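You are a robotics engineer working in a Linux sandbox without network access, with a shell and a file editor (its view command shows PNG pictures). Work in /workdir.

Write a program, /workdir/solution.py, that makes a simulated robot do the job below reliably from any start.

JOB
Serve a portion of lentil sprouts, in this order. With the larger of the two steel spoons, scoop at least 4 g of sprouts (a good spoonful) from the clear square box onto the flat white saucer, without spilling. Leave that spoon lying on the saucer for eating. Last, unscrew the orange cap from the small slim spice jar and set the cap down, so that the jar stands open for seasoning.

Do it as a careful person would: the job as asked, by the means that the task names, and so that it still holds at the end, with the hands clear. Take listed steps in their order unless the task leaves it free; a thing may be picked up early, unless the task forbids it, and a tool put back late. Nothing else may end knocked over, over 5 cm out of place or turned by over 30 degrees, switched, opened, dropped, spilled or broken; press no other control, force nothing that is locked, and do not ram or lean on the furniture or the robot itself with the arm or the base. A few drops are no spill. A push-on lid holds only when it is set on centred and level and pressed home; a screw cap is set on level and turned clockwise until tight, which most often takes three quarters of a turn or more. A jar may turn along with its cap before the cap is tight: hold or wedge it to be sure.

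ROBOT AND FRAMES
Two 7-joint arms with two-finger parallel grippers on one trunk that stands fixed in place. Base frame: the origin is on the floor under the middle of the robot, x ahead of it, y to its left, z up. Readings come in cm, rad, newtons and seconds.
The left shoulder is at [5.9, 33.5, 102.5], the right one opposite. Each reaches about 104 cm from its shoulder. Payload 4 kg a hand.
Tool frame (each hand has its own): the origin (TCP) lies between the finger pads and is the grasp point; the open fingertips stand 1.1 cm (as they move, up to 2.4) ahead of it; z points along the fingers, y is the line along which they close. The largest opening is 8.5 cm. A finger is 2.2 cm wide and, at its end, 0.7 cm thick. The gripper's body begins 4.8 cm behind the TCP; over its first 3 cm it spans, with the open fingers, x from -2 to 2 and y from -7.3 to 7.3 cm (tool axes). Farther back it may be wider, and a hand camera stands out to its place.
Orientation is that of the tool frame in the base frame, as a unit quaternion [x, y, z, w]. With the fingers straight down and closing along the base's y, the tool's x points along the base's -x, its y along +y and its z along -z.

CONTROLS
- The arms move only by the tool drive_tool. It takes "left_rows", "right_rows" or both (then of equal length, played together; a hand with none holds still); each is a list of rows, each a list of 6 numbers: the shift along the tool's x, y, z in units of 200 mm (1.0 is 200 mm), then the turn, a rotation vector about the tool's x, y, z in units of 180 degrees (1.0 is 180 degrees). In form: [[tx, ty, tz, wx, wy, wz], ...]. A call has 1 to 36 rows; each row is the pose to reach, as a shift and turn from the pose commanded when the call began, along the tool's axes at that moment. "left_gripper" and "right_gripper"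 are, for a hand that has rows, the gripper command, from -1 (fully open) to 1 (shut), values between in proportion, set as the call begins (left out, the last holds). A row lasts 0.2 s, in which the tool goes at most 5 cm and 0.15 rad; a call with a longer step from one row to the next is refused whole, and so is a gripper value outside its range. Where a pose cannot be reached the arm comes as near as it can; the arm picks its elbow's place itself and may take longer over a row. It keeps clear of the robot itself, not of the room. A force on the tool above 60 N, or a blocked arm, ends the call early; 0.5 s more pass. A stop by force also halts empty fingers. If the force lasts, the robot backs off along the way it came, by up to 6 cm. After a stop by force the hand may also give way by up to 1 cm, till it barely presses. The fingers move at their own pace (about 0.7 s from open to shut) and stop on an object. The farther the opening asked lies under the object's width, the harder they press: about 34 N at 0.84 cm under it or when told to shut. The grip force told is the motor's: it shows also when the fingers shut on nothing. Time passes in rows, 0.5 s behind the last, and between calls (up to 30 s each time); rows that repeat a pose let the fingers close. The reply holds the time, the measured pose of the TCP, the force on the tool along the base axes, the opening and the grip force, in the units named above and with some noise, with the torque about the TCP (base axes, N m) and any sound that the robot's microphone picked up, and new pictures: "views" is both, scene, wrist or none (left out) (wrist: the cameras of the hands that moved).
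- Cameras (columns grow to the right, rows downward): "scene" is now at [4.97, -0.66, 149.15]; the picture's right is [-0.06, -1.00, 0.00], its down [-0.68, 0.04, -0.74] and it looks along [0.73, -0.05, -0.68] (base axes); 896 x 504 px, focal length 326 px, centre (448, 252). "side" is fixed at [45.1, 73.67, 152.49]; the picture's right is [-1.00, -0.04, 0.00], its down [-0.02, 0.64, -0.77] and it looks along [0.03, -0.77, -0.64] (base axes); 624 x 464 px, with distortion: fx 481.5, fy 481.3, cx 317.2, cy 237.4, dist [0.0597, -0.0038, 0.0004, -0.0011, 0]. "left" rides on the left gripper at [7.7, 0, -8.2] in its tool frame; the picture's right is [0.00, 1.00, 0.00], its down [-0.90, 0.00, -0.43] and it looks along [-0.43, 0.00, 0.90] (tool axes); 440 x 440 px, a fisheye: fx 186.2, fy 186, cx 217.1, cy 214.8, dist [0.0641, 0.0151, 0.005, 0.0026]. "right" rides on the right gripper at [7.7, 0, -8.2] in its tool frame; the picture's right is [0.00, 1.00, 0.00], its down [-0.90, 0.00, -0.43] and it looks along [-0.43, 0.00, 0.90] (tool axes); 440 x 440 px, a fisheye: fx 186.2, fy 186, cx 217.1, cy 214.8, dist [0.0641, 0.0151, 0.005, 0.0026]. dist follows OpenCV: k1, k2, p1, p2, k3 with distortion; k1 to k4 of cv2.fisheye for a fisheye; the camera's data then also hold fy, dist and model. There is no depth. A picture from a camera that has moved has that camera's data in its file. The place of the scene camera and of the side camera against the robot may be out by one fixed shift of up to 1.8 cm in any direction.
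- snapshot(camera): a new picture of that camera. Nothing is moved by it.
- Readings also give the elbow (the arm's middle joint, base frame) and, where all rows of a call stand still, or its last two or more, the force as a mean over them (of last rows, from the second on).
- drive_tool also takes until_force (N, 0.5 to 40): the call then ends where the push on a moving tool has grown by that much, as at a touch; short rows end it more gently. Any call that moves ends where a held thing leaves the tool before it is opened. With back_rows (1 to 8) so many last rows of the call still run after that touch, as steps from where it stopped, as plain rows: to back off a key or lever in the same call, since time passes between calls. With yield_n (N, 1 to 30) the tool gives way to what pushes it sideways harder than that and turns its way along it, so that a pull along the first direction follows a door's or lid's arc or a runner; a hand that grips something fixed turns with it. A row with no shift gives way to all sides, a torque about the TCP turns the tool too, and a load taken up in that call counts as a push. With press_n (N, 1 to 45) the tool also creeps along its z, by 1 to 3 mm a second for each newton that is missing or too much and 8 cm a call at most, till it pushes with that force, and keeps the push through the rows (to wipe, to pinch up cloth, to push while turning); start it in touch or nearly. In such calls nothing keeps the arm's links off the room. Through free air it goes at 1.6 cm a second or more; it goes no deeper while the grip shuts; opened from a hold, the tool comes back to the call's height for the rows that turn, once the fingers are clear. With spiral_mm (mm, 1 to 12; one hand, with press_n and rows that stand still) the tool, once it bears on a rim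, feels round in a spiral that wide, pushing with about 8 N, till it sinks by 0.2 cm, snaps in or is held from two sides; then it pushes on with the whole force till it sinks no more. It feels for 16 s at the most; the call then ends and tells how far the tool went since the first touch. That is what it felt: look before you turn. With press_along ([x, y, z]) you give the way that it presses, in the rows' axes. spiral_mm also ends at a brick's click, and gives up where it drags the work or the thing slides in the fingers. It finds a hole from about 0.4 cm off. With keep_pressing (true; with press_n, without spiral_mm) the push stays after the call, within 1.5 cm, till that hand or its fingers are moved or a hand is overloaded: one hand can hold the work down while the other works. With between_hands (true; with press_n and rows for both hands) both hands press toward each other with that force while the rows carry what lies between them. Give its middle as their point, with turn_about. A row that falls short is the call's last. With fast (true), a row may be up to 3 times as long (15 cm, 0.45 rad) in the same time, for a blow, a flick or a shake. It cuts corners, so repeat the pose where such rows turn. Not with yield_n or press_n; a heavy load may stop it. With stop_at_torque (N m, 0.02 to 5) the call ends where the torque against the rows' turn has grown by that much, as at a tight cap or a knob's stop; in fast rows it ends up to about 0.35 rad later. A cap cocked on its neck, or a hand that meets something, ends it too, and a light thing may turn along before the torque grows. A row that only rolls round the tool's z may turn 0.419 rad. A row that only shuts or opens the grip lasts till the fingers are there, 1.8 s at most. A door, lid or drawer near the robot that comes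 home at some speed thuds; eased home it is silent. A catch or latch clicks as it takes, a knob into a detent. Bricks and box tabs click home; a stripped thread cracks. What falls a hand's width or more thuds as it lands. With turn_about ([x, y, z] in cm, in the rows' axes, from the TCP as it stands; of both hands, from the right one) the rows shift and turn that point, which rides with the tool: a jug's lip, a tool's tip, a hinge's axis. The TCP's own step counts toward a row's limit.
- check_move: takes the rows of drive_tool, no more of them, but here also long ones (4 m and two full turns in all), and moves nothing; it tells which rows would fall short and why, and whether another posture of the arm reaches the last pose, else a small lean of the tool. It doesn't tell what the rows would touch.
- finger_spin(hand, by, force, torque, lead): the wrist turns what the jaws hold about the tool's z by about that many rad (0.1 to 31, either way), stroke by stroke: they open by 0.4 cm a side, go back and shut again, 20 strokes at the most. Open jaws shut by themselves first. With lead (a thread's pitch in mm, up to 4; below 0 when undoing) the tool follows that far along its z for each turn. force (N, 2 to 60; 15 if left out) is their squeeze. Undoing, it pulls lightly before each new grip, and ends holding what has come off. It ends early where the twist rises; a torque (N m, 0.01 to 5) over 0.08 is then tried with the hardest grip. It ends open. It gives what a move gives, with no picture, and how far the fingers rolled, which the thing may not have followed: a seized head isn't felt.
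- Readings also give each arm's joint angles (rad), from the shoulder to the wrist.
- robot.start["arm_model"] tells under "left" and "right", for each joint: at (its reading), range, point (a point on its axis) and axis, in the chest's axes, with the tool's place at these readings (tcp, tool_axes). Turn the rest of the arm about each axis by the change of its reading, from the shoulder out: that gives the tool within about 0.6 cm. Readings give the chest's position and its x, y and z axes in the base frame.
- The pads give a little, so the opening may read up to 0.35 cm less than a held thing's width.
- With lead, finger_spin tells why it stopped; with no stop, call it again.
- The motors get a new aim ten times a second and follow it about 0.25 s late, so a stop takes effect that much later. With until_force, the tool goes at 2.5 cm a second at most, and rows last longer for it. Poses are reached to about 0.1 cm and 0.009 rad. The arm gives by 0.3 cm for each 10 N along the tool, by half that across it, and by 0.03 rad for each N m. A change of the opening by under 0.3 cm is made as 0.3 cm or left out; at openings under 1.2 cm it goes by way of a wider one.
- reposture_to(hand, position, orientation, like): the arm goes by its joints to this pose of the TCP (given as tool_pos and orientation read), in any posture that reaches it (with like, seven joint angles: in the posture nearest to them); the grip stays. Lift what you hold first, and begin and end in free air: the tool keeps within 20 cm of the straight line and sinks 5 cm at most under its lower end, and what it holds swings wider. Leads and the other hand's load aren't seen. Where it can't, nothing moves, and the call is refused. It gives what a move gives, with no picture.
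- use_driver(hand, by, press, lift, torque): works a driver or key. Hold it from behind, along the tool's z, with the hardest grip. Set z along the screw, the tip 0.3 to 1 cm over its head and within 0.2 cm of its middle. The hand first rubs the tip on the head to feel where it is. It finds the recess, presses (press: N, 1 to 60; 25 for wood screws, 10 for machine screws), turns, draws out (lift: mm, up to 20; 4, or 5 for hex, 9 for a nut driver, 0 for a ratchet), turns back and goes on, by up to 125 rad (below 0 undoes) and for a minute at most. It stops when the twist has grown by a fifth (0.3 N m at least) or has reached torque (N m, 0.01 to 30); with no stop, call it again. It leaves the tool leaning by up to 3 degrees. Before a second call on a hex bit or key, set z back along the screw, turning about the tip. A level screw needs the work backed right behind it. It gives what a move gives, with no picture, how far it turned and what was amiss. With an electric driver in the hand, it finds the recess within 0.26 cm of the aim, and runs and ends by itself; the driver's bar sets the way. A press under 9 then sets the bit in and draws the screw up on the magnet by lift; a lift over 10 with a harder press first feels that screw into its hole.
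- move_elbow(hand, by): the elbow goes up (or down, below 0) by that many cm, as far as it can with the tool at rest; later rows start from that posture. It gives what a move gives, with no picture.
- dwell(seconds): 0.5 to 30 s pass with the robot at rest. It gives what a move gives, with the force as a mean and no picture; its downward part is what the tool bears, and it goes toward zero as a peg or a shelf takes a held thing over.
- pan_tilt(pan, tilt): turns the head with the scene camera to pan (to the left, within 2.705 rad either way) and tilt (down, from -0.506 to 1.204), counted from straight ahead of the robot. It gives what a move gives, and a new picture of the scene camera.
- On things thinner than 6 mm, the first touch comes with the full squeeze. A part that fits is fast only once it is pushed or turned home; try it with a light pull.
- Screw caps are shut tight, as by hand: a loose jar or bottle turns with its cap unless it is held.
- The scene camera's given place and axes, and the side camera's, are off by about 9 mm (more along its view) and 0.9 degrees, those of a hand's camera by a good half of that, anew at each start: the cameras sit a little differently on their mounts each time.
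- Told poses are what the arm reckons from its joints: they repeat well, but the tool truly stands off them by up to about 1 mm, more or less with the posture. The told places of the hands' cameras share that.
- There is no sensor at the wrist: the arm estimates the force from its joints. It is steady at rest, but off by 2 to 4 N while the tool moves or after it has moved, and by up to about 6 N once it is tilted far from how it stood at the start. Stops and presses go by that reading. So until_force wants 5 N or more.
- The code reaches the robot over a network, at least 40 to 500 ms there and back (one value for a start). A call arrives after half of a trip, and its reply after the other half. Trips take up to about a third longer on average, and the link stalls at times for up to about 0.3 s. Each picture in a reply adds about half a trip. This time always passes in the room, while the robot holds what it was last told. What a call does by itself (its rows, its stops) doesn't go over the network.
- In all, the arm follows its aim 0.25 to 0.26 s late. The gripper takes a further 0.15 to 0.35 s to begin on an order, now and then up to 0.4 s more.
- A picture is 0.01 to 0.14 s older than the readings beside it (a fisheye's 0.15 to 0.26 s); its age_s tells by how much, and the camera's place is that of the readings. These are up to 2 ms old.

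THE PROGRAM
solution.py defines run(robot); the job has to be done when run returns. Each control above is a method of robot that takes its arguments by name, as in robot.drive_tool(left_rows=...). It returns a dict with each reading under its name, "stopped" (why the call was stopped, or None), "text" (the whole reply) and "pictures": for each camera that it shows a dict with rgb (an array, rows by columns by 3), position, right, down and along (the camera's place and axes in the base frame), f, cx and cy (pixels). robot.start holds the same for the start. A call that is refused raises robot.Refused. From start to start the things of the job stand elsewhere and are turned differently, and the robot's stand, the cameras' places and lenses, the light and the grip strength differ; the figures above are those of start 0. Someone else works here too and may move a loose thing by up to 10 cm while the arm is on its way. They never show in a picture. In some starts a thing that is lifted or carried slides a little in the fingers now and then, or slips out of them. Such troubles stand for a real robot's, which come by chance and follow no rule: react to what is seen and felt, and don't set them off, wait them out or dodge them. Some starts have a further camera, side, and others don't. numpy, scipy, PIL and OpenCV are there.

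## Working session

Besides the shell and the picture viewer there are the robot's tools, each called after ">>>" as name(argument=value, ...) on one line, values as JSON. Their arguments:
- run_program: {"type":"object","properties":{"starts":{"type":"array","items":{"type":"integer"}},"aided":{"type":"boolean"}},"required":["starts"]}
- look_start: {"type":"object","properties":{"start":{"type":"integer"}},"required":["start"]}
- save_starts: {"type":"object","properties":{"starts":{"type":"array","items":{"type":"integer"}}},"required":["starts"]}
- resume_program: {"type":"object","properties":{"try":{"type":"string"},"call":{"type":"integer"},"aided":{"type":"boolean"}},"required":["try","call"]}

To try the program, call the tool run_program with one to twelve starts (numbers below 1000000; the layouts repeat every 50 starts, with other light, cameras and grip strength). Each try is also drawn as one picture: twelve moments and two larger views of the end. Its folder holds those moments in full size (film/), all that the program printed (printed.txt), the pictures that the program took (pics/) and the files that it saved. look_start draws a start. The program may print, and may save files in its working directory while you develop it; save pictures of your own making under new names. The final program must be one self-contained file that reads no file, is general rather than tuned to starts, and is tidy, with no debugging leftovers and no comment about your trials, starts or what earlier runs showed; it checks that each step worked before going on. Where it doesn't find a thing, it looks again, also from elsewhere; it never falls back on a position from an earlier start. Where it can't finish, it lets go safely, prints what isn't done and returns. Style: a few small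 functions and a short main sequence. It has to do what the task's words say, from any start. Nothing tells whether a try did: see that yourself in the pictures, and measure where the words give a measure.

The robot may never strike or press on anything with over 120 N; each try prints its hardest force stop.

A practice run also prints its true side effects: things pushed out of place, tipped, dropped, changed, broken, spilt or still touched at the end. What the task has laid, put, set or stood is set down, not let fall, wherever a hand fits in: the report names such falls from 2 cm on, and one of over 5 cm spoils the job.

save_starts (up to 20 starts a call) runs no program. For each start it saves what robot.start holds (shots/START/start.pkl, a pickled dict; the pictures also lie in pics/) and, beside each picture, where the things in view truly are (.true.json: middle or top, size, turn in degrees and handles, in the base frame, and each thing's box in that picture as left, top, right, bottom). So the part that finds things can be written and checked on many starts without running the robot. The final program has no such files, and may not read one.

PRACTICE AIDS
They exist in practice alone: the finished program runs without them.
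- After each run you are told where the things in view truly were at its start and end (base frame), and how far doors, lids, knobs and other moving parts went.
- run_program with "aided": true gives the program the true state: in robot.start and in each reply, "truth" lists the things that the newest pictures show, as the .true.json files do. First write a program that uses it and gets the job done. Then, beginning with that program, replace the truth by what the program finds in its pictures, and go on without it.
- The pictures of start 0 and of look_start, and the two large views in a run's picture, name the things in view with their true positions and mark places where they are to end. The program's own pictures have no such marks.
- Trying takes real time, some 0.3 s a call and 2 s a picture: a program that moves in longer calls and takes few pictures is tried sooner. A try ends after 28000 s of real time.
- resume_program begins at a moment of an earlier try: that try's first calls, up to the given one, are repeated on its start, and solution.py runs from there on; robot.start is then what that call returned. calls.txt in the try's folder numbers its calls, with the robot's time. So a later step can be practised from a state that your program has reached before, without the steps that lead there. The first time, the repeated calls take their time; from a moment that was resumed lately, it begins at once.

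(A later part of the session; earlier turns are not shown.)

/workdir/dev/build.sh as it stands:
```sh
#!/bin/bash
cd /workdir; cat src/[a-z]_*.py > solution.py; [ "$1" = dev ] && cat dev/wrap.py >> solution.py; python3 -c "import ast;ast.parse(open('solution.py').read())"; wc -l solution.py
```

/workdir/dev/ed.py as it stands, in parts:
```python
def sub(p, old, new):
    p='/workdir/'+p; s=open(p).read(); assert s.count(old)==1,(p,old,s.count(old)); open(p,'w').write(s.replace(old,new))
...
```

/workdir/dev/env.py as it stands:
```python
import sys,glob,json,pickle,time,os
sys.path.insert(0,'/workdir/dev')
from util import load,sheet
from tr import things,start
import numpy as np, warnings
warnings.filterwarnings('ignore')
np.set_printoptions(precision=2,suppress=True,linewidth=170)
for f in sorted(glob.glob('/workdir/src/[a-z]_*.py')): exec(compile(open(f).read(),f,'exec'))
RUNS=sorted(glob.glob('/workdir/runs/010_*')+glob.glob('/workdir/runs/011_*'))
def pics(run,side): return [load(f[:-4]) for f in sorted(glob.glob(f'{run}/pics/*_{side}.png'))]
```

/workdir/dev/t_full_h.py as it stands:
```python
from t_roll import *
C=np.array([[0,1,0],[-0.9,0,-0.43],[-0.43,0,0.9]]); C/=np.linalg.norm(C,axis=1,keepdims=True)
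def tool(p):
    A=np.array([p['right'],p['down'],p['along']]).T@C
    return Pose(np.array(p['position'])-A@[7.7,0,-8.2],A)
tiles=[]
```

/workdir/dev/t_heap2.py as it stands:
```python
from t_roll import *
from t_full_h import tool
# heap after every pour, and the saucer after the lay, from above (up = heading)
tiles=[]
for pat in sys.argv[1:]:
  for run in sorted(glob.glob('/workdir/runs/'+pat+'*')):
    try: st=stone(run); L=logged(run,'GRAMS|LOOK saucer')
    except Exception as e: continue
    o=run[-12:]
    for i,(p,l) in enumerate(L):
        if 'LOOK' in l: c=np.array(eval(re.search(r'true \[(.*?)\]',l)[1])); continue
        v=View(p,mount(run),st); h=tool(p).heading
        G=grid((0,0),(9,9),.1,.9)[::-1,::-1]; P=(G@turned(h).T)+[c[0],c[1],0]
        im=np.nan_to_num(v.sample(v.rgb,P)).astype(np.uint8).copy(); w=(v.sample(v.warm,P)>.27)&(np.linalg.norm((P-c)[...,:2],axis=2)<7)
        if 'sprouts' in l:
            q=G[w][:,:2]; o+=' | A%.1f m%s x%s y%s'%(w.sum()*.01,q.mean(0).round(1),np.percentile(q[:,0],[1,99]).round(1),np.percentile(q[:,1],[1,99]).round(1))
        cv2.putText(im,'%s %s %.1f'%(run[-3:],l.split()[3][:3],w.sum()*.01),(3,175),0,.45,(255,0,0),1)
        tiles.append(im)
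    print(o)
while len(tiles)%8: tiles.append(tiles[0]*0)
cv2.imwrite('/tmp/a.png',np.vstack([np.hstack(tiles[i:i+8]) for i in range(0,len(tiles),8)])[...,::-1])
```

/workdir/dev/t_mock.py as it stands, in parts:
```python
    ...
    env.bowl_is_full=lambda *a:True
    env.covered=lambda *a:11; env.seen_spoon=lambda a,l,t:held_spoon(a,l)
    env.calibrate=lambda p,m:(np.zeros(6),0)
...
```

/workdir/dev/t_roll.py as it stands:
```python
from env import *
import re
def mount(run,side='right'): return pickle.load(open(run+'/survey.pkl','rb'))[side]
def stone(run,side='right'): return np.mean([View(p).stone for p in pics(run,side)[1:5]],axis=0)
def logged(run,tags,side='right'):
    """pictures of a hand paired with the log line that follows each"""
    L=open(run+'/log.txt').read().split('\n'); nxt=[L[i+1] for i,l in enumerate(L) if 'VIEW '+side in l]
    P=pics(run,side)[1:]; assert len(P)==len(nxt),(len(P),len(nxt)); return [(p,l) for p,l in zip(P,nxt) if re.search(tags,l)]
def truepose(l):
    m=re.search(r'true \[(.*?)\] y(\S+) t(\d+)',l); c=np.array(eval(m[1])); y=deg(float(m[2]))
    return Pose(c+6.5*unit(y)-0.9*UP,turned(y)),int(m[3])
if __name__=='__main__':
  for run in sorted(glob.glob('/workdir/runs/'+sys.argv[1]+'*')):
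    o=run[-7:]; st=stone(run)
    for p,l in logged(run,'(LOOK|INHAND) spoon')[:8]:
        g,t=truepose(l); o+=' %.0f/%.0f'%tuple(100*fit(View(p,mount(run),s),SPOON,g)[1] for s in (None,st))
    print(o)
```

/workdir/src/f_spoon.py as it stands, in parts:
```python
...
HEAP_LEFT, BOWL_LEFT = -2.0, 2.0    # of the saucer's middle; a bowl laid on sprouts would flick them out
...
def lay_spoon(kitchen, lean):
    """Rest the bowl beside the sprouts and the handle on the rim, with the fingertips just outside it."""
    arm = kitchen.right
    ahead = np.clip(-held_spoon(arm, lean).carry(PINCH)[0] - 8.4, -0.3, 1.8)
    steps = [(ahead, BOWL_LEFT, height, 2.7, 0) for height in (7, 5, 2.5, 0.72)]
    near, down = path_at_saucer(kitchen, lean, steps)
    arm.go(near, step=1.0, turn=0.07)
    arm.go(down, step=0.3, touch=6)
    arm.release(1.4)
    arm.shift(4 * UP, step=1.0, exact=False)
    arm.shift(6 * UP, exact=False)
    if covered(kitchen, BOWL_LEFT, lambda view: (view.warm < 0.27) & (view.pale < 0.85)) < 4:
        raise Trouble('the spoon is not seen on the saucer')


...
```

>>> run_program(starts=[201,202,203,205,206,207,208,209,212,213,214,215], aided=true)

```text
start 201: the program ran to its end; ended at 268 s after 136 calls; force stops 0; side effects: none; picture: runs/031_start201/film.png
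truly, at the start (base frame, cm): spoon middle [43.3, -37.5, 90.9], turned 51.0 degrees; sprout box middle [44.3, -5.7, 93.3], turned -139.0 degrees; saucer middle [46.0, 17.6, 90.9], turned -90.0 degrees; spice jar middle [69.1, -4.6, 95.0], turned -101.0 degrees; lid middle [69.1, -4.6, 99.4], turned -101.0 degrees; bottle cap middle [78.4, 24.3, 108.6], turned -70.0 degrees; tumbler middle [65.0, 40.6, 94.6], turned -90.0 degrees; oil bottle middle [78.4, 24.3, 99.6], turned -70.0 degrees
truly, at the end (base frame, cm): spoon middle [40.9, 17.9, 91.8], turned 22.0 degrees; sprout box middle [44.3, -5.7, 93.3], turned -139.0 degrees; saucer middle [46.0, 17.6, 90.9], turned -90.0 degrees; spice jar middle [69.1, -4.6, 95.0], turned -100.0 degrees; box lid middle [90.0, -13.0, 90.5], turned -90.0 degrees; kitchen scale middle [67.5, -38.2, 90.9], turned -90.0 degrees; lid middle [59.0, 15.4, 90.9], turned -126.0 degrees; kitchen scale tare button middle [58.9, -43.7, 91.9], slid to -0.0 (shut 0.0, open 0.2); bottle cap middle [78.4, 24.3, 108.6], turned -70.0 degrees; oil bottle middle [78.4, 24.3, 99.6], turned -70.0 degrees; lentil jar middle [95.0, -33.5, 93.9], turned -90.0 degrees; tumbler middle [65.0, 40.6, 94.6], turned -90.0 degrees; teaspoon middle [63.0, 50.6, 90.7], turned 10.0 degrees; top counter drawer middle [52.7, 53.0, 77.8], slid to 0.0 (shut 0.0, open 47.5); cupboard lamp switch rocker middle [108.5, -13.0, 114.3], turned to -7.0 degrees (shut -7.0, open 7.0)
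truly, parts that move: top counter drawer slides from 0 (shut) to 475 (open) mm: 0 at the start, 0 to 0 on the way, 0 at the end; kitchen scale tare button slides from 0 (shut) to 2 (open) mm: -0 at the start, -0 to -0 on the way, -0 at the end; mill head turns from 0 (shut) to 360 (open) degrees: 0 at the start, 0 to 0 on the way, 0 at the end; dial turns from 0 (shut) to 355 (open) degrees: 0 at the start, 0 to 0 on the way, 0 at the end; right bowl cupboard door turns from 0 (shut) to 108 (open) degrees: 0 at the start, 0 to 0 on the way, 0 at the end; cupboard lamp switch rocker turns from -7 (shut) to 7 (open) degrees: -7 at the start, -7 to -7 on the way, -7 at the end

start 202: the program ran to its end; ended at 251 s after 131 calls; force stops 0; side effects: none; picture: runs/031_start202/film.png
truly, at the start (base frame, cm): spoon middle [42.6, -33.3, 90.9], turned -77.0 degrees; sprout box middle [49.1, -6.4, 93.3], turned -32.0 degrees; saucer middle [48.0, 17.0, 90.9], turned -90.0 degrees; spice jar middle [73.9, 19.1, 95.0], turned -93.0 degrees; lid middle [73.9, 19.1, 99.4], turned -93.0 degrees; kitchen scale tare button middle [63.9, -48.7, 91.9], slid to -0.0 (shut 0.0, open 0.2)
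truly, at the end (base frame, cm): spoon middle [42.5, 16.9, 91.8], turned 20.0 degrees; sprout box middle [49.1, -6.4, 93.3], turned -32.0 degrees; saucer middle [48.0, 17.0, 90.9], turned -90.0 degrees; spice jar middle [74.0, 19.0, 95.0], turned -93.0 degrees; bottle cap middle [83.4, 19.3, 108.6], turned -70.0 degrees; oil bottle middle [83.4, 19.3, 99.6], turned -70.0 degrees; lid middle [59.7, 26.8, 90.9], turned -168.0 degrees; lemon middle [96.3, 29.7, 95.8], turned -10.0 degrees; fruit dish middle [97.5, 26.3, 93.8], turned -90.0 degrees; tumbler middle [67.0, 40.0, 94.6], turned -90.0 degrees; lemon middle [100.5, 24.3, 95.8], turned 50.0 degrees; box lid middle [95.0, -18.0, 90.5], turned -90.0 degrees; teaspoon middle [65.0, 50.0, 90.7], turned 10.0 degrees
truly, parts that move: kitchen scale tare button slides from 0 (shut) to 2 (open) mm: -0 at the start, -0 to -0 on the way, -0 at the end; mill head turns from 0 (shut) to 360 (open) degrees: 0 at the start, 0 to 0 on the way, 0 at the end; top counter drawer slides from 0 (shut) to 475 (open) mm: 0 at the start, 0 to 0 on the way, 0 at the end; second counter drawer slides from 0 (shut) to 475 (open) mm: 0 at the start, 0 to 0 on the way, 0 at the end

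start 203: the program ran to its end; ended at 277 s after 153 calls; force stops 0; side effects: none; picture: runs/031_start203/film.png
truly, at the start (base frame, cm): spoon middle [45.8, -41.4, 90.9], turned 162.0 degrees; sprout box middle [51.0, -8.9, 93.3], turned -90.0 degrees; saucer middle [47.0, 12.5, 90.9], turned 110.0 degrees; spice jar middle [79.3, -0.9, 95.0], turned 62.0 degrees; kitchen scale tare button middle [63.9, -43.7, 91.9], slid to -0.0 (shut 0.0, open 0.2); lid middle [79.3, -0.9, 99.4], turned 62.0 degrees; tumbler middle [70.0, 33.1, 94.6], turned -90.0 degrees; kitchen scale middle [72.5, -38.2, 90.9], turned -90.0 degrees; bottle cap middle [83.4, 24.3, 108.6], turned -70.0 degrees; oil bottle middle [83.4, 24.3, 99.6], turned -70.0 degrees
truly, at the end (base frame, cm): spoon middle [42.2, 12.6, 91.8], turned 24.0 degrees; sprout box middle [51.0, -8.9, 93.3], turned -90.0 degrees; saucer middle [47.0, 12.9, 90.9], turned 117.0 degrees; spice jar middle [79.3, -1.2, 95.0], turned 49.0 degrees; box lid middle [95.0, -13.0, 90.5], turned -90.0 degrees; bottle cap middle [83.4, 24.3, 108.6], turned -70.0 degrees; oil bottle middle [83.4, 24.3, 99.6], turned -70.0 degrees; kitchen scale middle [72.5, -38.2, 90.9], turned -90.0 degrees; lid middle [61.4, 19.0, 90.9], turned 26.0 degrees; jar lid middle [100.0, -33.5, 97.4], turned -90.0 degrees; cupboard lamp switch rocker middle [113.5, -13.0, 114.3], turned to -7.0 degrees (shut -7.0, open 7.0); lentil jar middle [100.0, -33.5, 93.9], turned -90.0 degrees; kitchen scale tare button middle [63.9, -43.7, 91.9], slid to -0.0 (shut 0.0, open 0.2); tumbler middle [70.0, 33.1, 94.6], turned -90.0 degrees
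truly, parts that move: kitchen scale tare button slides from 0 (shut) to 2 (open) mm: -0 at the start, -0 to -0 on the way, -0 at the end; mill head turns from 0 (shut) to 360 (open) degrees: 0 at the start, 0 to 0 on the way, 0 at the end; top counter drawer slides from 0 (shut) to 475 (open) mm: 0 at the start, 0 to 0 on the way, 0 at the end; dial turns from 0 (shut) to 355 (open) degrees: 0 at the start, 0 to 0 on the way, 0 at the end; kettle switch turns from 0 (shut) to 14 (open) degrees: 0 at the start, 0 to 0 on the way, 0 at the end; right bowl cupboard door turns from 0 (shut) to 108 (open) degrees: 0 at the start, 0 to 0 on the way, 0 at the end; left bowl cupboard door turns from 0 (shut) to 108 (open) degrees: 0 at the start, 0 to 0 on the way, 0 at the end; cupboard lamp switch rocker turns from -7 (shut) to 7 (open) degrees: -7 at the start, -7 to -7 on the way, -7 at the end

start 205: the program ran to its end; ended at 268 s after 131 calls; force stops 0; side effects: none; picture: runs/031_start205/film.png
truly, at the start (base frame, cm): spoon middle [53.2, -22.0, 90.9], turned -95.0 degrees; sprout box middle [47.1, -2.0, 93.3], turned -90.0 degrees; saucer middle [54.1, 18.1, 90.9], turned 111.0 degrees; spice jar middle [72.0, -6.5, 95.0], turned -147.0 degrees; tumbler middle [66.1, 40.0, 94.6], turned -90.0 degrees; lid middle [72.0, -6.5, 99.4], turned -147.0 degrees; bottle cap middle [83.4, 19.3, 108.6], turned -70.0 degrees; kitchen scale tare button middle [63.9, -48.7, 91.9], slid to -0.0 (shut 0.0, open 0.2); oil bottle middle [83.4, 19.3, 99.6], turned -70.0 degrees
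truly, at the end (base frame, cm): spoon middle [49.2, 18.7, 91.8], turned 16.0 degrees; sprout box middle [47.1, -2.0, 93.3], turned -90.0 degrees; saucer middle [54.1, 18.1, 90.9], turned 111.0 degrees; spice jar middle [72.2, -6.5, 95.0], turned -148.0 degrees; box lid middle [95.0, -18.0, 90.5], turned -90.0 degrees; kitchen scale middle [72.5, -43.2, 90.9], turned -90.0 degrees; bottle cap middle [83.4, 19.3, 108.6], turned -70.0 degrees; oil bottle middle [83.4, 19.3, 99.6], turned -70.0 degrees; kitchen scale tare button middle [63.9, -48.7, 91.9], slid to -0.0 (shut 0.0, open 0.2); lid middle [66.2, 23.3, 90.9], turned 130.0 degrees; jar lid middle [100.0, -38.5, 97.4], turned -90.0 degrees; tumbler middle [66.1, 40.0, 94.6], turned -90.0 degrees; teaspoon middle [64.1, 50.0, 90.7], turned 10.0 degrees; lentil jar middle [100.0, -38.5, 93.9], turned -90.0 degrees
truly, parts that move: kitchen scale tare button slides from 0 (shut) to 2 (open) mm: -0 at the start, -0 to -0 on the way, -0 at the end; mill head turns from 0 (shut) to 360 (open) degrees: 0 at the start, 0 to 0 on the way, 0 at the end; top counter drawer slides from 0 (shut) to 475 (open) mm: 0 at the start, 0 to 0 on the way, 0 at the end; second counter drawer slides from 0 (shut) to 475 (open) mm: 0 at the start, 0 to 0 on the way, 0 at the end

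start 206: the program ran to its end; ended at 260 s after 141 calls; force stops 0; side effects: none; picture: runs/031_start206/film.png
truly, at the start (base frame, cm): spoon middle [55.8, -20.7, 90.9], turned 171.0 degrees; sprout box middle [50.3, 3.6, 93.3], turned -164.0 degrees; saucer middle [45.1, 29.7, 90.9], turned -92.0 degrees; spice jar middle [58.6, 37.3, 95.0], turned 79.0 degrees; lid middle [58.6, 37.3, 99.4], turned 79.0 degrees; tumbler middle [65.0, 48.1, 94.6], turned -90.0 degrees
truly, at the end (base frame, cm): spoon middle [39.8, 29.2, 91.8], turned 28.0 degrees; sprout box middle [50.3, 3.6, 93.3], turned -164.0 degrees; saucer middle [45.1, 29.7, 90.9], turned -92.0 degrees; spice jar middle [58.5, 37.4, 95.0], turned 80.0 degrees; bottle cap middle [78.4, 24.3, 108.6], turned -70.0 degrees; oil bottle middle [78.4, 24.3, 99.6], turned -70.0 degrees; lid middle [70.6, 37.4, 90.9], turned -41.0 degrees; tumbler middle [65.0, 48.1, 94.6], turned -90.0 degrees; lemon middle [91.3, 34.7, 95.8], turned -10.0 degrees; teaspoon middle [63.0, 58.1, 90.7], turned 10.0 degrees; fruit dish middle [92.5, 31.3, 93.8], turned -90.0 degrees; mill head middle [74.0, 64.1, 102.1], turned to 0.0 degrees (shut 0.0, open 360.0); lemon middle [95.5, 29.3, 95.8], turned 50.0 degrees; pepper mill middle [74.0, 64.1, 95.1], turned -90.0 degrees; top counter drawer middle [52.7, 53.0, 77.8], slid to 0.0 (shut 0.0, open 47.5)
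truly, parts that move: top counter drawer slides from 0 (shut) to 475 (open) mm: 0 at the start, 0 to 0 on the way, 0 at the end; kitchen scale tare button slides from 0 (shut) to 2 (open) mm: -0 at the start, -0 to -0 on the way, -0 at the end; mill head turns from 0 (shut) to 360 (open) degrees: 0 at the start, 0 to 0 on the way, 0 at the end; kettle switch turns from 0 (shut) to 14 (open) degrees: 0 at the start, 0 to 0 on the way, 0 at the end; dial turns from 0 (shut) to 355 (open) degrees: 0 at the start, 0 to 0 on the way, 0 at the end; second counter drawer slides from 0 (shut) to 475 (open) mm: 0 at the start, 0 to 0 on the way, 0 at the end

start 207: the program ran to its end; ended at 271 s after 133 calls; force stops 0; side effects: none; picture: runs/031_start207/film.png
truly, at the start (base frame, cm): spoon middle [46.0, -14.1, 90.9], turned 172.0 degrees; sprout box middle [48.3, 4.7, 93.3], turned -75.0 degrees; saucer middle [43.2, 30.3, 90.9], turned -123.0 degrees; spice jar middle [65.8, 31.5, 95.0], turned -47.0 degrees; lid middle [65.8, 31.5, 99.4], turned -47.0 degrees; tumbler middle [70.0, 43.6, 94.6], turned -90.0 degrees
truly, at the end (base frame, cm): spoon middle [37.9, 29.6, 91.8], turned 28.0 degrees; sprout box middle [48.3, 4.7, 93.3], turned -75.0 degrees; saucer middle [43.2, 30.3, 90.9], turned -123.0 degrees; spice jar middle [65.8, 31.6, 95.0], turned -47.0 degrees; bottle cap middle [83.4, 19.3, 108.6], turned -70.0 degrees; oil bottle middle [83.4, 19.3, 99.6], turned -70.0 degrees; lid middle [47.7, 19.7, 90.9], turned -92.0 degrees; tumbler middle [70.0, 43.6, 94.6], turned -90.0 degrees; lemon middle [96.3, 29.7, 95.8], turned -10.0 degrees; fruit dish middle [97.5, 26.3, 93.8], turned -90.0 degrees; teaspoon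 middle [68.0, 53.6, 90.7], turned 10.0 degrees; lemon middle [100.5, 24.3, 95.8], turned 50.0 degrees; mill head middle [79.0, 59.6, 102.1], turned to 0.0 degrees (shut 0.0, open 360.0); top counter drawer middle [57.7, 48.0, 77.8], slid to 0.0 (shut 0.0, open 47.5); pepper mill middle [79.0, 59.6, 95.1], turned -90.0 degrees
truly, parts that move: kitchen scale tare button slides from 0 (shut) to 2 (open) mm: -0 at the start, -0 to -0 on the way, -0 at the end; top counter drawer slides from 0 (shut) to 475 (open) mm: 0 at the start, 0 to 0 on the way, 0 at the end; mill head turns from 0 (shut) to 360 (open) degrees: 0 at the start, 0 to 0 on the way, 0 at the end; left bowl cupboard door turns from 0 (shut) to 108 (open) degrees: 0 at the start, 0 to 0 on the way, 0 at the end; second counter drawer slides from 0 (shut) to 475 (open) mm: 0 at the start, 0 to 0 on the way, 0 at the end

start 208: the program ran to its end; ended at 250 s after 130 calls; force stops 0; side effects: none; picture: runs/031_start208/film.png
truly, at the start (base frame, cm): spoon middle [47.7, -11.8, 90.9], turned 177.0 degrees; sprout box middle [43.4, 3.0, 93.3], turned -90.0 degrees; saucer middle [52.7, 28.3, 90.9], turned 71.0 degrees; spice jar middle [71.5, 13.1, 95.0], turned -130.0 degrees; lid middle [71.5, 13.1, 99.4], turned -130.0 degrees; tumbler middle [62.4, 45.0, 94.6], turned -90.0 degrees; bottle cap middle [83.4, 24.3, 108.6], turned -70.0 degrees
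truly, at the end (base frame, cm): spoon middle [47.6, 28.3, 91.8], turned 23.0 degrees; sprout box middle [43.4, 3.0, 93.3], turned -90.0 degrees; saucer middle [52.7, 28.3, 90.9], turned 71.0 degrees; spice jar middle [71.5, 13.1, 95.0], turned -130.0 degrees; bottle cap middle [83.4, 24.3, 108.6], turned -70.0 degrees; oil bottle middle [83.4, 24.3, 99.6], turned -70.0 degrees; lid middle [67.6, 27.0, 90.9], turned 134.0 degrees; box lid middle [95.0, -13.0, 90.5], turned -90.0 degrees; tumbler middle [62.4, 45.0, 94.6], turned -90.0 degrees; teaspoon middle [60.4, 55.0, 90.7], turned 10.0 degrees; fruit dish middle [97.5, 31.3, 93.8], turned -90.0 degrees; lemon middle [100.5, 29.3, 95.8], turned 50.0 degrees; lemon middle [96.3, 34.7, 95.8], turned -10.0 degrees; mill head middle [71.4, 61.0, 102.1], turned to 0.0 degrees (shut 0.0, open 360.0)
truly, parts that move: mill head turns from 0 (shut) to 360 (open) degrees: 0 at the start, 0 to 0 on the way, 0 at the end; kitchen scale tare button slides from 0 (shut) to 2 (open) mm: -0 at the start, -0 to -0 on the way, -0 at the end; top counter drawer slides from 0 (shut) to 475 (open) mm: 0 at the start, 0 to 0 on the way, 0 at the end; dial turns from 0 (shut) to 355 (open) degrees: 0 at the start, 0 to 0 on the way, 0 at the end; second counter drawer slides from 0 (shut) to 475 (open) mm: 0 at the start, 0 to 0 on the way, 0 at the end

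start 209: the program ran to its end; ended at 252 s after 130 calls; force stops 0; side effects: none; picture: runs/031_start209/film.png
truly, at the start (base frame, cm): spoon middle [42.2, -37.8, 90.9], turned 69.0 degrees; sprout box middle [46.5, -2.6, 93.3], turned -119.0 degrees; saucer middle [46.0, 18.7, 90.9], turned -90.0 degrees; spice jar middle [70.7, -2.3, 95.0], turned 93.0 degrees; kitchen scale tare button middle [58.9, -38.7, 91.9], slid to -0.0 (shut 0.0, open 0.2); lid middle [70.7, -2.3, 99.4], turned 93.0 degrees; bottle cap middle [78.4, 29.3, 108.6], turned -70.0 degrees; tumbler middle [65.0, 41.7, 94.6], turned -90.0 degrees; kitchen scale middle [67.5, -33.2, 90.9], turned -90.0 degrees; oil bottle middle [78.4, 29.3, 99.6], turned -70.0 degrees
truly, at the end (base frame, cm): spoon middle [41.2, 18.7, 91.8], turned 22.0 degrees; sprout box middle [46.5, -2.6, 93.3], turned -119.0 degrees; saucer middle [46.0, 18.7, 90.9], turned -90.0 degrees; spice jar middle [70.8, -2.3, 95.0], turned 92.0 degrees; box lid middle [90.0, -8.0, 90.5], turned -90.0 degrees; kitchen scale middle [67.5, -33.2, 90.9], turned -90.0 degrees; lid middle [60.9, 17.6, 90.9], turned 67.0 degrees; kitchen scale tare button middle [58.9, -38.7, 91.9], slid to -0.0 (shut 0.0, open 0.2); jar lid middle [95.0, -28.5, 97.4], turned -90.0 degrees; lentil jar middle [95.0, -28.5, 93.9], turned -90.0 degrees; bottle cap middle [78.4, 29.3, 108.6], turned -70.0 degrees; dial middle [90.0, -40.0, 94.8], turned to 0.0 degrees (shut 0.0, open 355.0); cupboard lamp switch rocker middle [108.5, -8.0, 114.3], turned to -7.0 degrees (shut -7.0, open 7.0); tumbler middle [65.0, 41.7, 94.6], turned -90.0 degrees; kitchen timer middle [90.0, -40.0, 91.7], turned -90.0 degrees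; teaspoon middle [63.0, 51.7, 90.7], turned 10.0 degrees
truly, parts that move: kitchen scale tare button slides from 0 (shut) to 2 (open) mm: -0 at the start, -0 to -0 on the way, -0 at the end; top counter drawer slides from 0 (shut) to 475 (open) mm: 0 at the start, 0 to 0 on the way, 0 at the end; mill head turns from 0 (shut) to 360 (open) degrees: 0 at the start, 0 to 0 on the way, 0 at the end; kettle switch turns from 0 (shut) to 14 (open) degrees: 0 at the start, 0 to 0 on the way, 0 at the end; dial turns from 0 (shut) to 355 (open) degrees: 0 at the start, 0 to 0 on the way, 0 at the end; kettle lid turns from 0 (shut) to 82 (open) degrees: -0 at the start, -0 to -0 on the way, -0 at the end; right bowl cupboard door turns from 0 (shut) to 108 (open) degrees: 0 at the start, 0 to 0 on the way, 0 at the end; left bowl cupboard door turns from 0 (shut) to 108 (open) degrees: 0 at the start, 0 to 0 on the way, 0 at the end

start 212: the program ran to its end; ended at 322 s after 170 calls; force stops 0; side effects: none; picture: runs/031_start212/film.png
truly, at the start (base frame, cm): spoon middle [37.3, -21.8, 90.9], turned -36.0 degrees; sprout box middle [48.0, 3.4, 93.3], turned -170.0 degrees; saucer middle [46.5, 26.2, 90.9], turned 79.0 degrees; spice jar middle [66.7, 13.6, 95.0], turned 54.0 degrees; lid middle [66.7, 13.6, 99.4], turned 54.0 degrees
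truly, at the end (base frame, cm): spoon middle [41.2, 25.9, 91.8], turned 26.0 degrees; sprout box middle [48.0, 3.4, 93.3], turned -170.0 degrees; saucer middle [46.5, 26.2, 90.9], turned 79.0 degrees; spice jar middle [66.7, 13.6, 95.0], turned 54.0 degrees; bottle cap middle [78.4, 24.3, 108.6], turned -70.0 degrees; oil bottle middle [78.4, 24.3, 99.6], turned -70.0 degrees; lid middle [58.3, 21.5, 90.9], turned 5.0 degrees; box lid middle [90.0, -13.0, 90.5], turned -90.0 degrees; tumbler middle [65.0, 37.9, 94.6], turned -90.0 degrees; fruit dish middle [92.5, 31.3, 93.8], turned -90.0 degrees; lemon middle [95.5, 29.3, 95.8], turned 50.0 degrees; lemon middle [91.3, 34.7, 95.8], turned -10.0 degrees; teaspoon middle [63.0, 47.9, 90.7], turned 10.0 degrees; top counter drawer middle [52.7, 53.0, 77.8], slid to 0.0 (shut 0.0, open 47.5)
truly, parts that move: top counter drawer slides from 0 (shut) to 475 (open) mm: 0 at the start, 0 to 0 on the way, 0 at the end; kitchen scale tare button slides from 0 (shut) to 2 (open) mm: -0 at the start, -0 to -0 on the way, -0 at the end; mill head turns from 0 (shut) to 360 (open) degrees: 0 at the start, 0 to 0 on the way, 0 at the end; kettle switch turns from 0 (shut) to 14 (open) degrees: 0 at the start, 0 to 0 on the way, 0 at the end; dial turns from 0 (shut) to 355 (open) degrees: 0 at the start, 0 to 0 on the way, 0 at the end; second counter drawer slides from 0 (shut) to 475 (open) mm: 0 at the start, 0 to 0 on the way, 0 at the end
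Trouble: the right hand has lost what it held

start 213: the program ran to its end; ended at 368 s after 188 calls; force stops 0; side effects: none; picture: runs/031_start213/film.png
truly, at the start (base frame, cm): spoon middle [50.2, -8.1, 90.9], turned -171.0 degrees; sprout box middle [43.5, 7.3, 93.3], turned 174.0 degrees; saucer middle [47.7, 30.7, 90.9], turned 6.0 degrees; spice jar middle [62.9, 18.0, 95.0], turned -16.0 degrees; lid middle [62.9, 18.0, 99.4], turned -16.0 degrees; tumbler middle [59.6, 45.0, 94.6], turned -90.0 degrees; bottle cap middle [78.4, 24.3, 108.6], turned -70.0 degrees; teaspoon middle [57.6, 55.0, 90.7], turned 10.0 degrees; oil bottle middle [78.4, 24.3, 99.6], turned -70.0 degrees; mill head middle [68.6, 61.0, 102.1], turned to 0.0 degrees (shut 0.0, open 360.0); pepper mill middle [68.6, 61.0, 95.1], turned -90.0 degrees; top counter drawer middle [52.7, 53.0, 77.8], slid to 0.0 (shut 0.0, open 47.5)
truly, at the end (base frame, cm): spoon middle [42.9, 30.2, 91.8], turned 31.0 degrees; sprout box middle [43.5, 7.3, 93.3], turned 174.0 degrees; saucer middle [47.6, 31.0, 90.9], turned 11.0 degrees; spice jar middle [63.0, 18.0, 95.0], turned -17.0 degrees; bottle cap middle [78.4, 24.3, 108.6], turned -70.0 degrees; oil bottle middle [78.4, 24.3, 99.6], turned -70.0 degrees; lid middle [62.8, 30.2, 90.9], turned -62.0 degrees; tumbler middle [59.6, 45.0, 94.6], turned -90.0 degrees; teaspoon middle [57.6, 55.0, 90.7], turned 10.0 degrees; fruit dish middle [92.5, 31.3, 93.8], turned -90.0 degrees; lemon middle [91.3, 34.7, 95.8], turned -10.0 degrees; box lid middle [90.0, -13.0, 90.5], turned -90.0 degrees; lemon middle [95.5, 29.3, 95.8], turned 50.0 degrees; mill head middle [68.6, 61.0, 102.1], turned to 0.0 degrees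 (shut 0.0, open 360.0); top counter drawer middle [52.7, 53.0, 77.8], slid to 0.0 (shut 0.0, open 47.5); pepper mill middle [68.6, 61.0, 95.1], turned -90.0 degrees
truly, parts that move: mill head turns from 0 (shut) to 360 (open) degrees: 0 at the start, 0 to 0 on the way, 0 at the end; top counter drawer slides from 0 (shut) to 475 (open) mm: 0 at the start, 0 to 0 on the way, 0 at the end; kitchen scale tare button slides from 0 (shut) to 2 (open) mm: -0 at the start, -0 to -0 on the way, -0 at the end; kettle switch turns from 0 (shut) to 14 (open) degrees: 0 at the start, 0 to 0 on the way, 0 at the end; dial turns from 0 (shut) to 355 (open) degrees: 0 at the start, 0 to 0 on the way, 0 at the end; second counter drawer slides from 0 (shut) to 475 (open) mm: 0 at the start, 0 to 0 on the way, 0 at the end
Trouble: the right hand has lost what it held

start 214: the program ran to its end; ended at 276 s after 130 calls; force stops 0; side effects: none; picture: runs/031_start214/film.png
truly, at the start (base frame, cm): spoon middle [71.6, -18.4, 90.9], turned -14.0 degrees; sprout box middle [51.0, 1.9, 93.3], turned 178.0 degrees; saucer middle [46.3, 24.1, 90.9], turned -87.0 degrees; spice jar middle [83.1, 15.3, 95.0], turned 58.0 degrees; kitchen scale tare button middle [68.9, -38.7, 91.9], slid to -0.0 (shut 0.0, open 0.2); sponge middle [70.0, -69.5, 91.6]
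truly, at the end (base frame, cm): spoon middle [41.1, 23.9, 91.8], turned 25.0 degrees; sprout box middle [51.0, 1.9, 93.3], turned 178.0 degrees; saucer middle [46.3, 24.1, 90.9], turned -87.0 degrees; spice jar middle [83.1, 15.3, 95.0], turned 58.0 degrees; bottle cap middle [88.4, 29.3, 108.6], turned -70.0 degrees; oil bottle middle [88.4, 29.3, 99.6], turned -70.0 degrees; box lid middle [100.0, -8.0, 90.5], turned -90.0 degrees; lid middle [61.1, 29.4, 90.9], turned -4.0 degrees; lemon middle [105.5, 34.3, 95.8], turned 50.0 degrees; tumbler middle [75.0, 42.7, 94.6], turned -90.0 degrees; fruit dish middle [102.5, 36.3, 93.8], turned -90.0 degrees; lemon middle [101.3, 39.7, 95.8], turned -10.0 degrees; cupboard lamp switch rocker middle [118.4, -8.0, 114.3], turned to -7.0 degrees (shut -7.0, open 7.0)
truly, parts that move: kitchen scale tare button slides from 0 (shut) to 2 (open) mm: -0 at the start, -0 to -0 on the way, -0 at the end; mill head turns from 0 (shut) to 360 (open) degrees: 0 at the start, 0 to 0 on the way, 0 at the end; top counter drawer slides from 0 (shut) to 475 (open) mm: 0 at the start, 0 to 0 on the way, 0 at the end; dial turns from 0 (shut) to 355 (open) degrees: 0 at the start, 0 to 0 on the way, 0 at the end; cupboard lamp switch rocker turns from -7 (shut) to 7 (open) degrees: -7 at the start, -7 to -7 on the way, -7 at the end; second counter drawer slides from 0 (shut) to 475 (open) mm: 0 at the start, 0 to 0 on the way, 0 at the end

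start 215: the program ran to its end; ended at 361 s after 203 calls; force stops 0; side effects: none; picture: runs/031_start215/film.png
truly, at the start (base frame, cm): spoon middle [58.0, -15.8, 90.9], turned -145.0 degrees; sprout box middle [45.8, 1.9, 93.3], turned -86.0 degrees; saucer middle [44.8, 28.7, 90.9], turned -175.0 degrees; spice jar middle [72.1, 2.0, 95.0], turned 178.0 degrees; kitchen scale tare button middle [58.9, -38.7, 91.9], slid to -0.0 (shut 0.0, open 0.2)
truly, at the end (base frame, cm): spoon middle [39.7, 28.2, 91.8], turned 28.0 degrees; sprout box middle [45.8, 1.9, 93.3], turned -86.0 degrees; saucer middle [44.8, 28.7, 90.9], turned -175.0 degrees; spice jar middle [72.2, 2.0, 95.0], turned 178.0 degrees; box lid middle [90.0, -8.0, 90.5], turned -90.0 degrees; lid middle [56.3, 15.8, 90.9], turned 118.0 degrees; kitchen scale middle [67.5, -33.2, 90.9], turned -90.0 degrees; bottle cap middle [78.4, 29.3, 108.6], turned -70.0 degrees; jar lid middle [95.0, -28.5, 97.4], turned -90.0 degrees; oil bottle middle [78.4, 29.3, 99.6], turned -70.0 degrees; lentil jar middle [95.0, -28.5, 93.9], turned -90.0 degrees; kitchen scale tare button middle [58.9, -38.7, 91.9], slid to -0.0 (shut 0.0, open 0.2); cupboard lamp switch rocker middle [108.4, -8.0, 114.3], turned to -7.0 degrees (shut -7.0, open 7.0); tumbler middle [65.0, 43.1, 94.6], turned -90.0 degrees; teaspoon middle [63.0, 53.1, 90.7], turned 10.0 degrees; dial middle [90.0, -40.0, 94.8], turned to 0.0 degrees (shut 0.0, open 355.0)
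truly, parts that move: kitchen scale tare button slides from 0 (shut) to 2 (open) mm: -0 at the start, -0 to -0 on the way, -0 at the end; top counter drawer slides from 0 (shut) to 475 (open) mm: 0 at the start, 0 to 0 on the way, 0 at the end; mill head turns from 0 (shut) to 360 (open) degrees: 0 at the start, 0 to 0 on the way, 0 at the end; kettle switch turns from 0 (shut) to 14 (open) degrees: 0 at the start, 0 to 0 on the way, 0 at the end; dial turns from 0 (shut) to 355 (open) degrees: 0 at the start, 0 to 0 on the way, 0 at the end; kettle lid turns from 0 (shut) to 82 (open) degrees: -0 at the start, -0 to -0 on the way, -0 at the end; cupboard lamp switch rocker turns from -7 (shut) to 7 (open) degrees: -7 at the start, -7 to -7 on the way, -7 at the end
Trouble: the right hand has lost what it held
```

```bash
cd /workdir; sed -i 's/lambda a,l,t:/lambda a,l:/; s/lambda arm,lean,t:/lambda arm,lean:/' dev/t_mock.py; grep -n "seen_spoon" dev/t_mock.py; python3 dev/t_rel.py | tail -12; grep -E "TROUBLE|SEARCH|REPOST|REFUSED|MOVED" runs/031_*/log.txt | cut -c1-170; grep -h "PLAN cap" runs/031_*/log.txt | cut -c11-; python3 dev/t_heap2.py 031_
```

```text
25:    env.covered=lambda *a:11; env.seen_spoon=lambda a,l:held_spoon(a,l)
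031_start201 z91.9 t 4 -> d0.0 dy  +0 t 5 | w1.07 lean26 bowl a+1.9 l+2.2 tcp a-9.1 z3.89 end 5.1 [ 1. -0. -0.] 
031_start202 z91.8 t 3 -> d0.1 dy  +0 t 5 | w0.96 lean41 bowl a+1.2 l+1.8 tcp a-8.7 z3.97 end 5.5 [-4.  1.  2.] 
031_start203 z91.8 t 2 -> d0.4 dy  +6 t 3 | w1.04 lean33 bowl a+2.2 l+1.8 tcp a-8.7 z3.82 end 4.9 [-1. -2.  4.] 
031_start205 z91.9 t 3 -> d0.0 dy  -1 t 5 | w1.08 lean26 bowl a+2.0 l+2.0 tcp a-9.0 z3.95 end 4.9 [-2. -0.  2.] 
031_start206 z91.9 t 3 -> d0.0 dy  +0 t 5 | w1.08 lean27 bowl a+1.6 l+2.0 tcp a-9.3 z3.88 end 5.3 [ 0. -2.  3.] 
031_start207 z91.9 t 3 -> d0.0 dy  +0 t 5 | w1.04 lean36 bowl a+1.5 l+2.0 tcp a-9.2 z3.88 end 5.3 [-2.  3. -1.] 
031_start208 z91.9 t 3 -> d0.0 dy  +0 t 5 | w1.08 lean25 bowl a+1.8 l+2.0 tcp a-9.2 z3.92 end 5.1 [-1. -0.  2.] 
031_start209 z91.9 t 5 -> d0.1 dy  +0 t 5 | w1.04 lean33 bowl a+2.2 l+1.9 tcp a-9.0 z3.96 end 4.8 [-2.  1. -0.] 
031_start212 z91.9 t 5 -> d0.0 dy  +0 t 5 | w1.06 lean47 bowl a+1.6 l+2.1 tcp a-9.7 z3.78 end 5.3 [ 2. -0.  0.] 
031_start213 z91.9 t 4 -> d0.5 dy  +4 t 5 | w1.03 lean36 bowl a+2.4 l+2.0 tcp a-8.7 z4.01 end 4.8 [1. 1. 4.] 
031_start214 z92.0 t 2 -> d0.0 dy  +0 t 5 | w1.09 lean27 bowl a+1.7 l+2.0 tcp a-9.5 z3.97 end 5.2 [2. 0. 2.] 
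031_start215 z92.0 t 4 -> d0.0 dy  +0 t 5 | w1.09 lean26 bowl a+1.8 l+2.0 tcp a-9.2 z4.06 end 5.1 [ 0. -0.  0.] 
runs/031_start203/log.txt: 88 180.2 MOVED saucer [47.0, 12.5, 91.1] [46.9, 12.8, 91.0] 117.0
runs/031_start206/log.txt:121 245.1 REPOSTURE left [-2.16  0.2  -1.77  1.58  0.2   1.6   1.29] None
runs/031_start212/log.txt: 38  90.6 TROUBLE the right hand has lost what it held
runs/031_start213/log.txt: 55 131.4 TROUBLE the right hand has lost what it held
runs/031_start213/log.txt:134 286.0 MOVED saucer [47.7, 30.7, 90.9] [47.6, 31.0, 90.9] 11.0
runs/031_start215/log.txt: 46  96.2 TROUBLE the right hand has lost what it held
PLAN cap [59.17 15.46 92.3 ] 120 work [63.17  5.46] 85 h 1 mid [66.44  0.01]
PLAN cap [59.94 26.73 92.3 ] 90 work [67.94 18.73] 88 h 1 mid [71.22 18.73]
PLAN cap [61.48 19.1  92.3 ] 120 work [65.48  9.1 ] 94 h 1 mid [73.11  3.64]
PLAN cap [66.05 23.27 92.3 ] 60 work [66.05 11.27] 92 h 1 mid [69.32  1.45]
PLAN cap [70.6  37.24 92.3 ] 60 work [66.6  27.24] 91 h 1 mid [62.23 32.69]
PLAN cap [47.78 19.37 92.3 ] 120 work [65.78 27.37] 87 h 1 mid [65.78 29.55]
PLAN cap [67.59 27.02 92.3 ] 60 work [67.59 15.02] 76 h 1 mid [69.77 13.93]
PLAN cap [60.69 17.55 92.3 ] 120 work [64.69  7.55] 96 h 1 mid [67.96  2.1 ]
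PLAN cap [58.72 21.53 92.3 ] 120 work [66.72 13.53] 90 h 1 mid [66.72 13.53]
PLAN cap [62.89 30.05 92.3 ] 120 work [62.89 18.05] 86 h 1 mid [62.89 18.05]
PLAN cap [61.17 29.27 92.3 ] 90 work [69.17 21.27] 92 h 1 mid [76.81 18.  ]
PLAN cap [56.15 15.97 92.3 ] 90 work [64.15  7.97] 98 h 1 mid [68.52  4.7 ]
031_start201 | A12.2 m[ 0.5 -2. ] x[-2.5  3.2] y[-3.9 -0.2]
031_start202 | A14.1 m[ 0.3 -1.4] x[-2.9  3.6] y[-4.1  3. ]
031_start203 | A13.3 m[ 0.5 -2.2] x[-2.5  3.3] y[-4.3 -0.2]
031_start205 | A16.2 m[ 0.6 -1.8] x[-2.5  6.2] y[-4.9  6.3]
031_start206 | A24.2 m[1.8 0.8] x[-3.   6.3] y[-3.9  6.4]
031_start207 | A15.8 m[-0.3 -2.1] x[-3.   2.4] y[-4.2  4.3]
031_start208 | A13.8 m[ 0.5 -2.2] x[-2.6  3.4] y[-4.2 -0.1]
031_start209 | A19.5 m[ 0.5 -1.4] x[-2.7  4.7] y[-4.2  5.9]
031_start212 | A17.5 m[-0.9 -2.4] x[-3.8  3.3] y[-4.4 -0.3]
031_start213 | A16.9 m[ 0.5 -1.8] x[-2.2  3.4] y[-3.9  0.5]
031_start214 | A13.4 m[ 0.2 -2.1] x[-2.6  3.3] y[-4.2  0.1]
031_start215 | A15.8 m[ 0.2 -1.7] x[-3.   5.9] y[-3.9  2.8]
```

View /tmp/a.png

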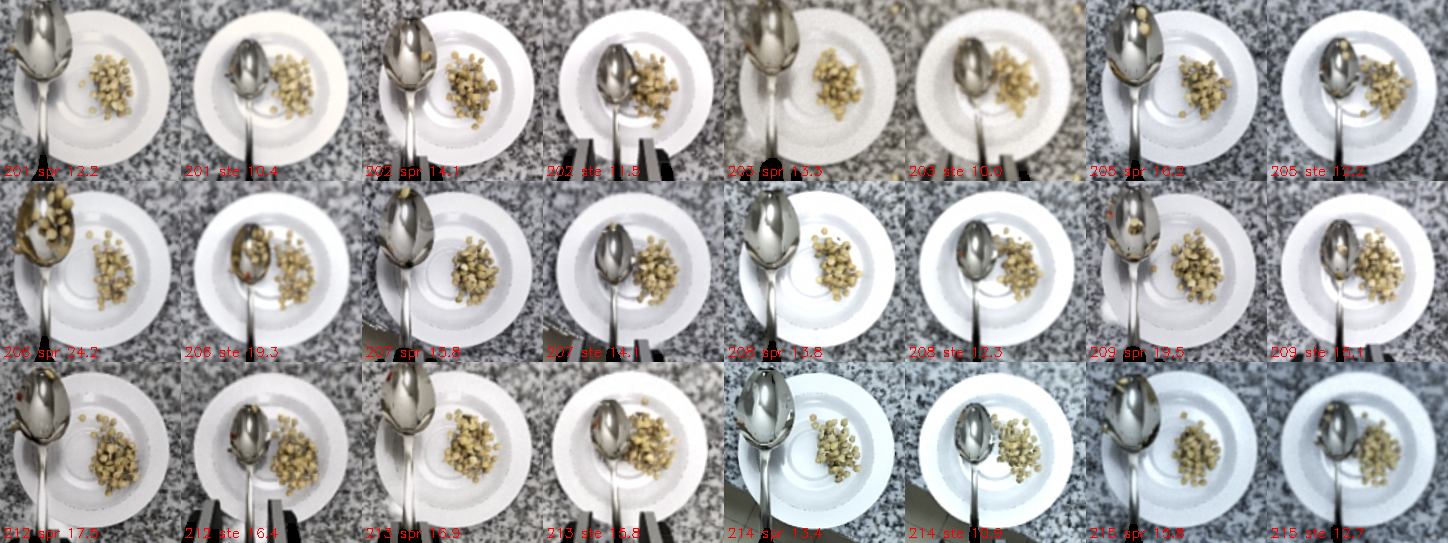

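```bash
cd /workdir/dev && python3 - <<'EOF'
from ed import *
sub('src/f_spoon.py','[0] - 8.4, -0.3, 1.8)','[0] - 9.3, 0, 1.6)')
sub('src/f_spoon.py','(ahead, BOWL_LEFT, height, 2.7, 0)','(ahead, BOWL_LEFT, height, 3.5, 0)')
EOF
cd ..; for s in 212 213 215; do echo == $s; grep -v VIEW runs/031_start$s/log.txt | grep -B5 -A0 TROUBLE | cut -c1-170;  grep -E "SURVEY spoon|PLAN spoon|PLAN drag|FULL" runs/031_start$s/log.txt | cut -c1-150; done; cat dev/t_stray.py | head -30
```

```text
== 212
 35  85.7   go r 3 [ 33.62 -19.02  94.59] w 2.81 F [ 1.  1. -0.] Tz -0.14 q [ 0.68  0.92 -2.07] el 144  
 36  87.2   go r 4 [ 33.65 -19.04  92.61] w 2.81 F [ 1. -0.  2.] Tz 0.22 q [ 0.73  0.87 -2.14] el 144  
 37  89.3   go r 3 [ 33.65 -19.04  92.62] w 1.09 F [ 1. -0.  2.] Tz 0.23 q [ 0.73  0.87 -2.14] el 144  
 38  90.6   go r 6 [ 33.6 -19.   99. ] w 0.0 F [ 1. -1. -2.] Tz 0.09 q [ 0.59  1.05 -1.93] el 144 stopped in row 4 (right hand): the held thing left the tool; the command
 38  90.6 TEXT time: 90.6 | left_tool_pos: [30.02, 50.0, 113.97] | left_orientation: [0.901, -0.434, 0.0, 0.0] | left_wrist_force: [0.9, -1.2, 0.0] | left_torque: [0.17, 
 38  90.6 TROUBLE the right hand has lost what it held
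 27  49.6 SURVEY spoon true [37.3, -21.8, 90.9] y-36.0 t0 err [-0.16  0.21  0.  ] 0deg
 27  49.6 PLAN spoon [-10.97   0.     2.63] [ 0.48 -0.   -0.88] None
 72 144.9 SURVEY spoon true [37.1, -21.6, 90.9] y-37.0 t0 err [-0.08  0.13  0.  ] 1deg
 72 144.9 PLAN spoon [-10.97   0.     2.63] [ 0.48 -0.   -0.88] None
 98 209.1 FULL True 4
== 213
 52 126.6   go r 3 [ 48.31 -12.96  94.64] w 2.81 F [-1.  0.  1.] Tz 0.06 q [0.04 0.31 0.02] el 144  
 53 128.1   go r 4 [ 48.28 -12.98  92.64] w 2.81 F [0. 0. 4.] Tz 0.1 q [0.06 0.23 0.  ] el 143  
 54 129.9   go r 3 [ 48.28 -13.    92.69] w 1.08 F [ 0. -1.  4.] Tz 0.15 q [0.06 0.23 0.  ] el 143  
 55 131.4   go r 6 [ 48.29 -13.05 100.83] w 0.0 F [ 0. -0.  1.] Tz 0.05 q [-0.01  0.52  0.06] el 144 stopped in row 5 (right hand): the held thing left the tool; the comm
 55 131.4 TEXT time: 131.4 | left_tool_pos: [29.96, 50.01, 114.0] | left_orientation: [0.901, -0.434, 0.001, -0.002] | left_wrist_force: [0.6, -0.5, 2.0] | left_torque: [
 55 131.4 TROUBLE the right hand has lost what it held
 27  50.7 SURVEY spoon true [50.2, -8.1, 90.9] y-171.0 t0 err [0.19 0.16 0.  ] 0deg
 27  50.7 PLAN spoon [-8.94  0.    2.58] [ 0.25 -0.   -0.97] (array([58., -8., 90.]), 26)
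 44 115.0 PLAN spoon [-10.97   0.     2.63] [ 0.48 -0.   -0.88] None
 89 187.7 SURVEY spoon true [51.7, -11.3, 90.9] y28.0 t4 err [-0.1   0.12  0.  ] -0deg
 89 187.7 PLAN spoon [-10.97   0.     2.63] [ 0.48 -0.   -0.88] None
115 252.6 FULL True 7
== 215
 43  91.4   go r 3 [ 66.51 -13.3   94.39] w 2.82 F [1. 0. 0.] Tz -0.09 q [-0.26  1.46 -2.72] el 129  
 44  92.8   go r 4 [ 66.52 -13.32  92.39] w 2.82 F [ 1.  1. -0.] Tz -0.09 q [-0.26  1.41 -2.71] el 129  
 45  94.6   go r 3 [ 66.51 -13.3   92.44] w 0.96 F [1. 2. 2.] Tz -0.14 q [-0.26  1.41 -2.71] el 129  
 46  96.2   go r 5 [ 66.53 -13.31 101.38] w 0.0 F [0. 1. 0.] Tz -0.1 q [-0.26  1.68 -2.74] el 129 stopped in row 5 (right hand): the held thing left the tool; the command
 46  96.2 TEXT time: 96.2 | left_tool_pos: [29.97, 50.0, 113.98] | left_orientation: [0.901, -0.435, 0.0, -0.002] | left_wrist_force: [-2.0, 1.0, 0.0] | left_torque: [-0.
 46  96.2 TROUBLE the right hand has lost what it held
 27  45.7 SURVEY spoon true [58.0, -15.8, 90.9] y-145.0 t0 err [-0.05  0.04  0.  ] 0deg
 27  45.7 PLAN spoon [-8.94  0.    2.58] [ 0.25 -0.   -0.97] (array([ 66., -12.,  90.]), 20)
 33  78.6 PLAN spoon [-8.5   0.39  2.75] [ 0.   -0.2  -0.98] (array([ 70., -16.,  90.]), -10)
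 35  81.5 PLAN spoon [-8.5   0.    2.38] [ 0. -0. -1.] (array([ 70., -16.,  90.]), -10)
 80 148.0 SURVEY spoon true [69.0, -12.4, 90.9] y-148.0 t0 err [0.08 0.07 0.  ] 1deg
 80 148.0 PLAN spoon [-8.06  0.    2.58] [-0.25 -0.   -0.97] (array([ 66., -12.,  90.]), 20)
 96 203.3 PLAN spoon [-10.97   0.     2.63] [ 0.48 -0.   -0.88] None
122 239.4 FULL True 10
from t_roll import *
# t_stray.py RUN t0 t1 : colour-boosted pictures
run='/workdir/runs/'+sys.argv[1]; tiles=[]; st=stone(run)
for p,l in logged(run,sys.argv[4] if len(sys.argv)>4 else '.'):
    if float(sys.argv[2])<=float(l.split()[1])<=float(sys.argv[3]):
        v=View(p,mount(run),st); im=np.ascontiguousarray(p['rgb']).astype(np.uint8).copy(); im[(v.warm>.22)&(v.clear>0)]=(255,0,0); im=cv2.resize(im[30:330,40:420],None,fx=1.3,fy=1.3); cv2.putText(im,' '.join(l.split()[1:3]),(5,380),0,.5,(255,255,0),1); tiles.append(im)
tiles=tiles[:6]
while len(tiles)%3: tiles.append(tiles[0]*0)
cv2.imwrite('/tmp/a.png',np.vstack([np.hstack(tiles[i:i+3]) for i in range(0,len(tiles),3)])[...,::-1])
```

```bash
cd /workdir && dev/build.sh dev && timeout 500 python3 dev/t_mock.py 5 | tail -3
```

```text
1280 solution.py
5 0 103 183 84 [ 30.   50.  114.   -0.    0.   -0.9] [ 68.27 -13.58 110.     1.11  -0.59   1.09]
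```

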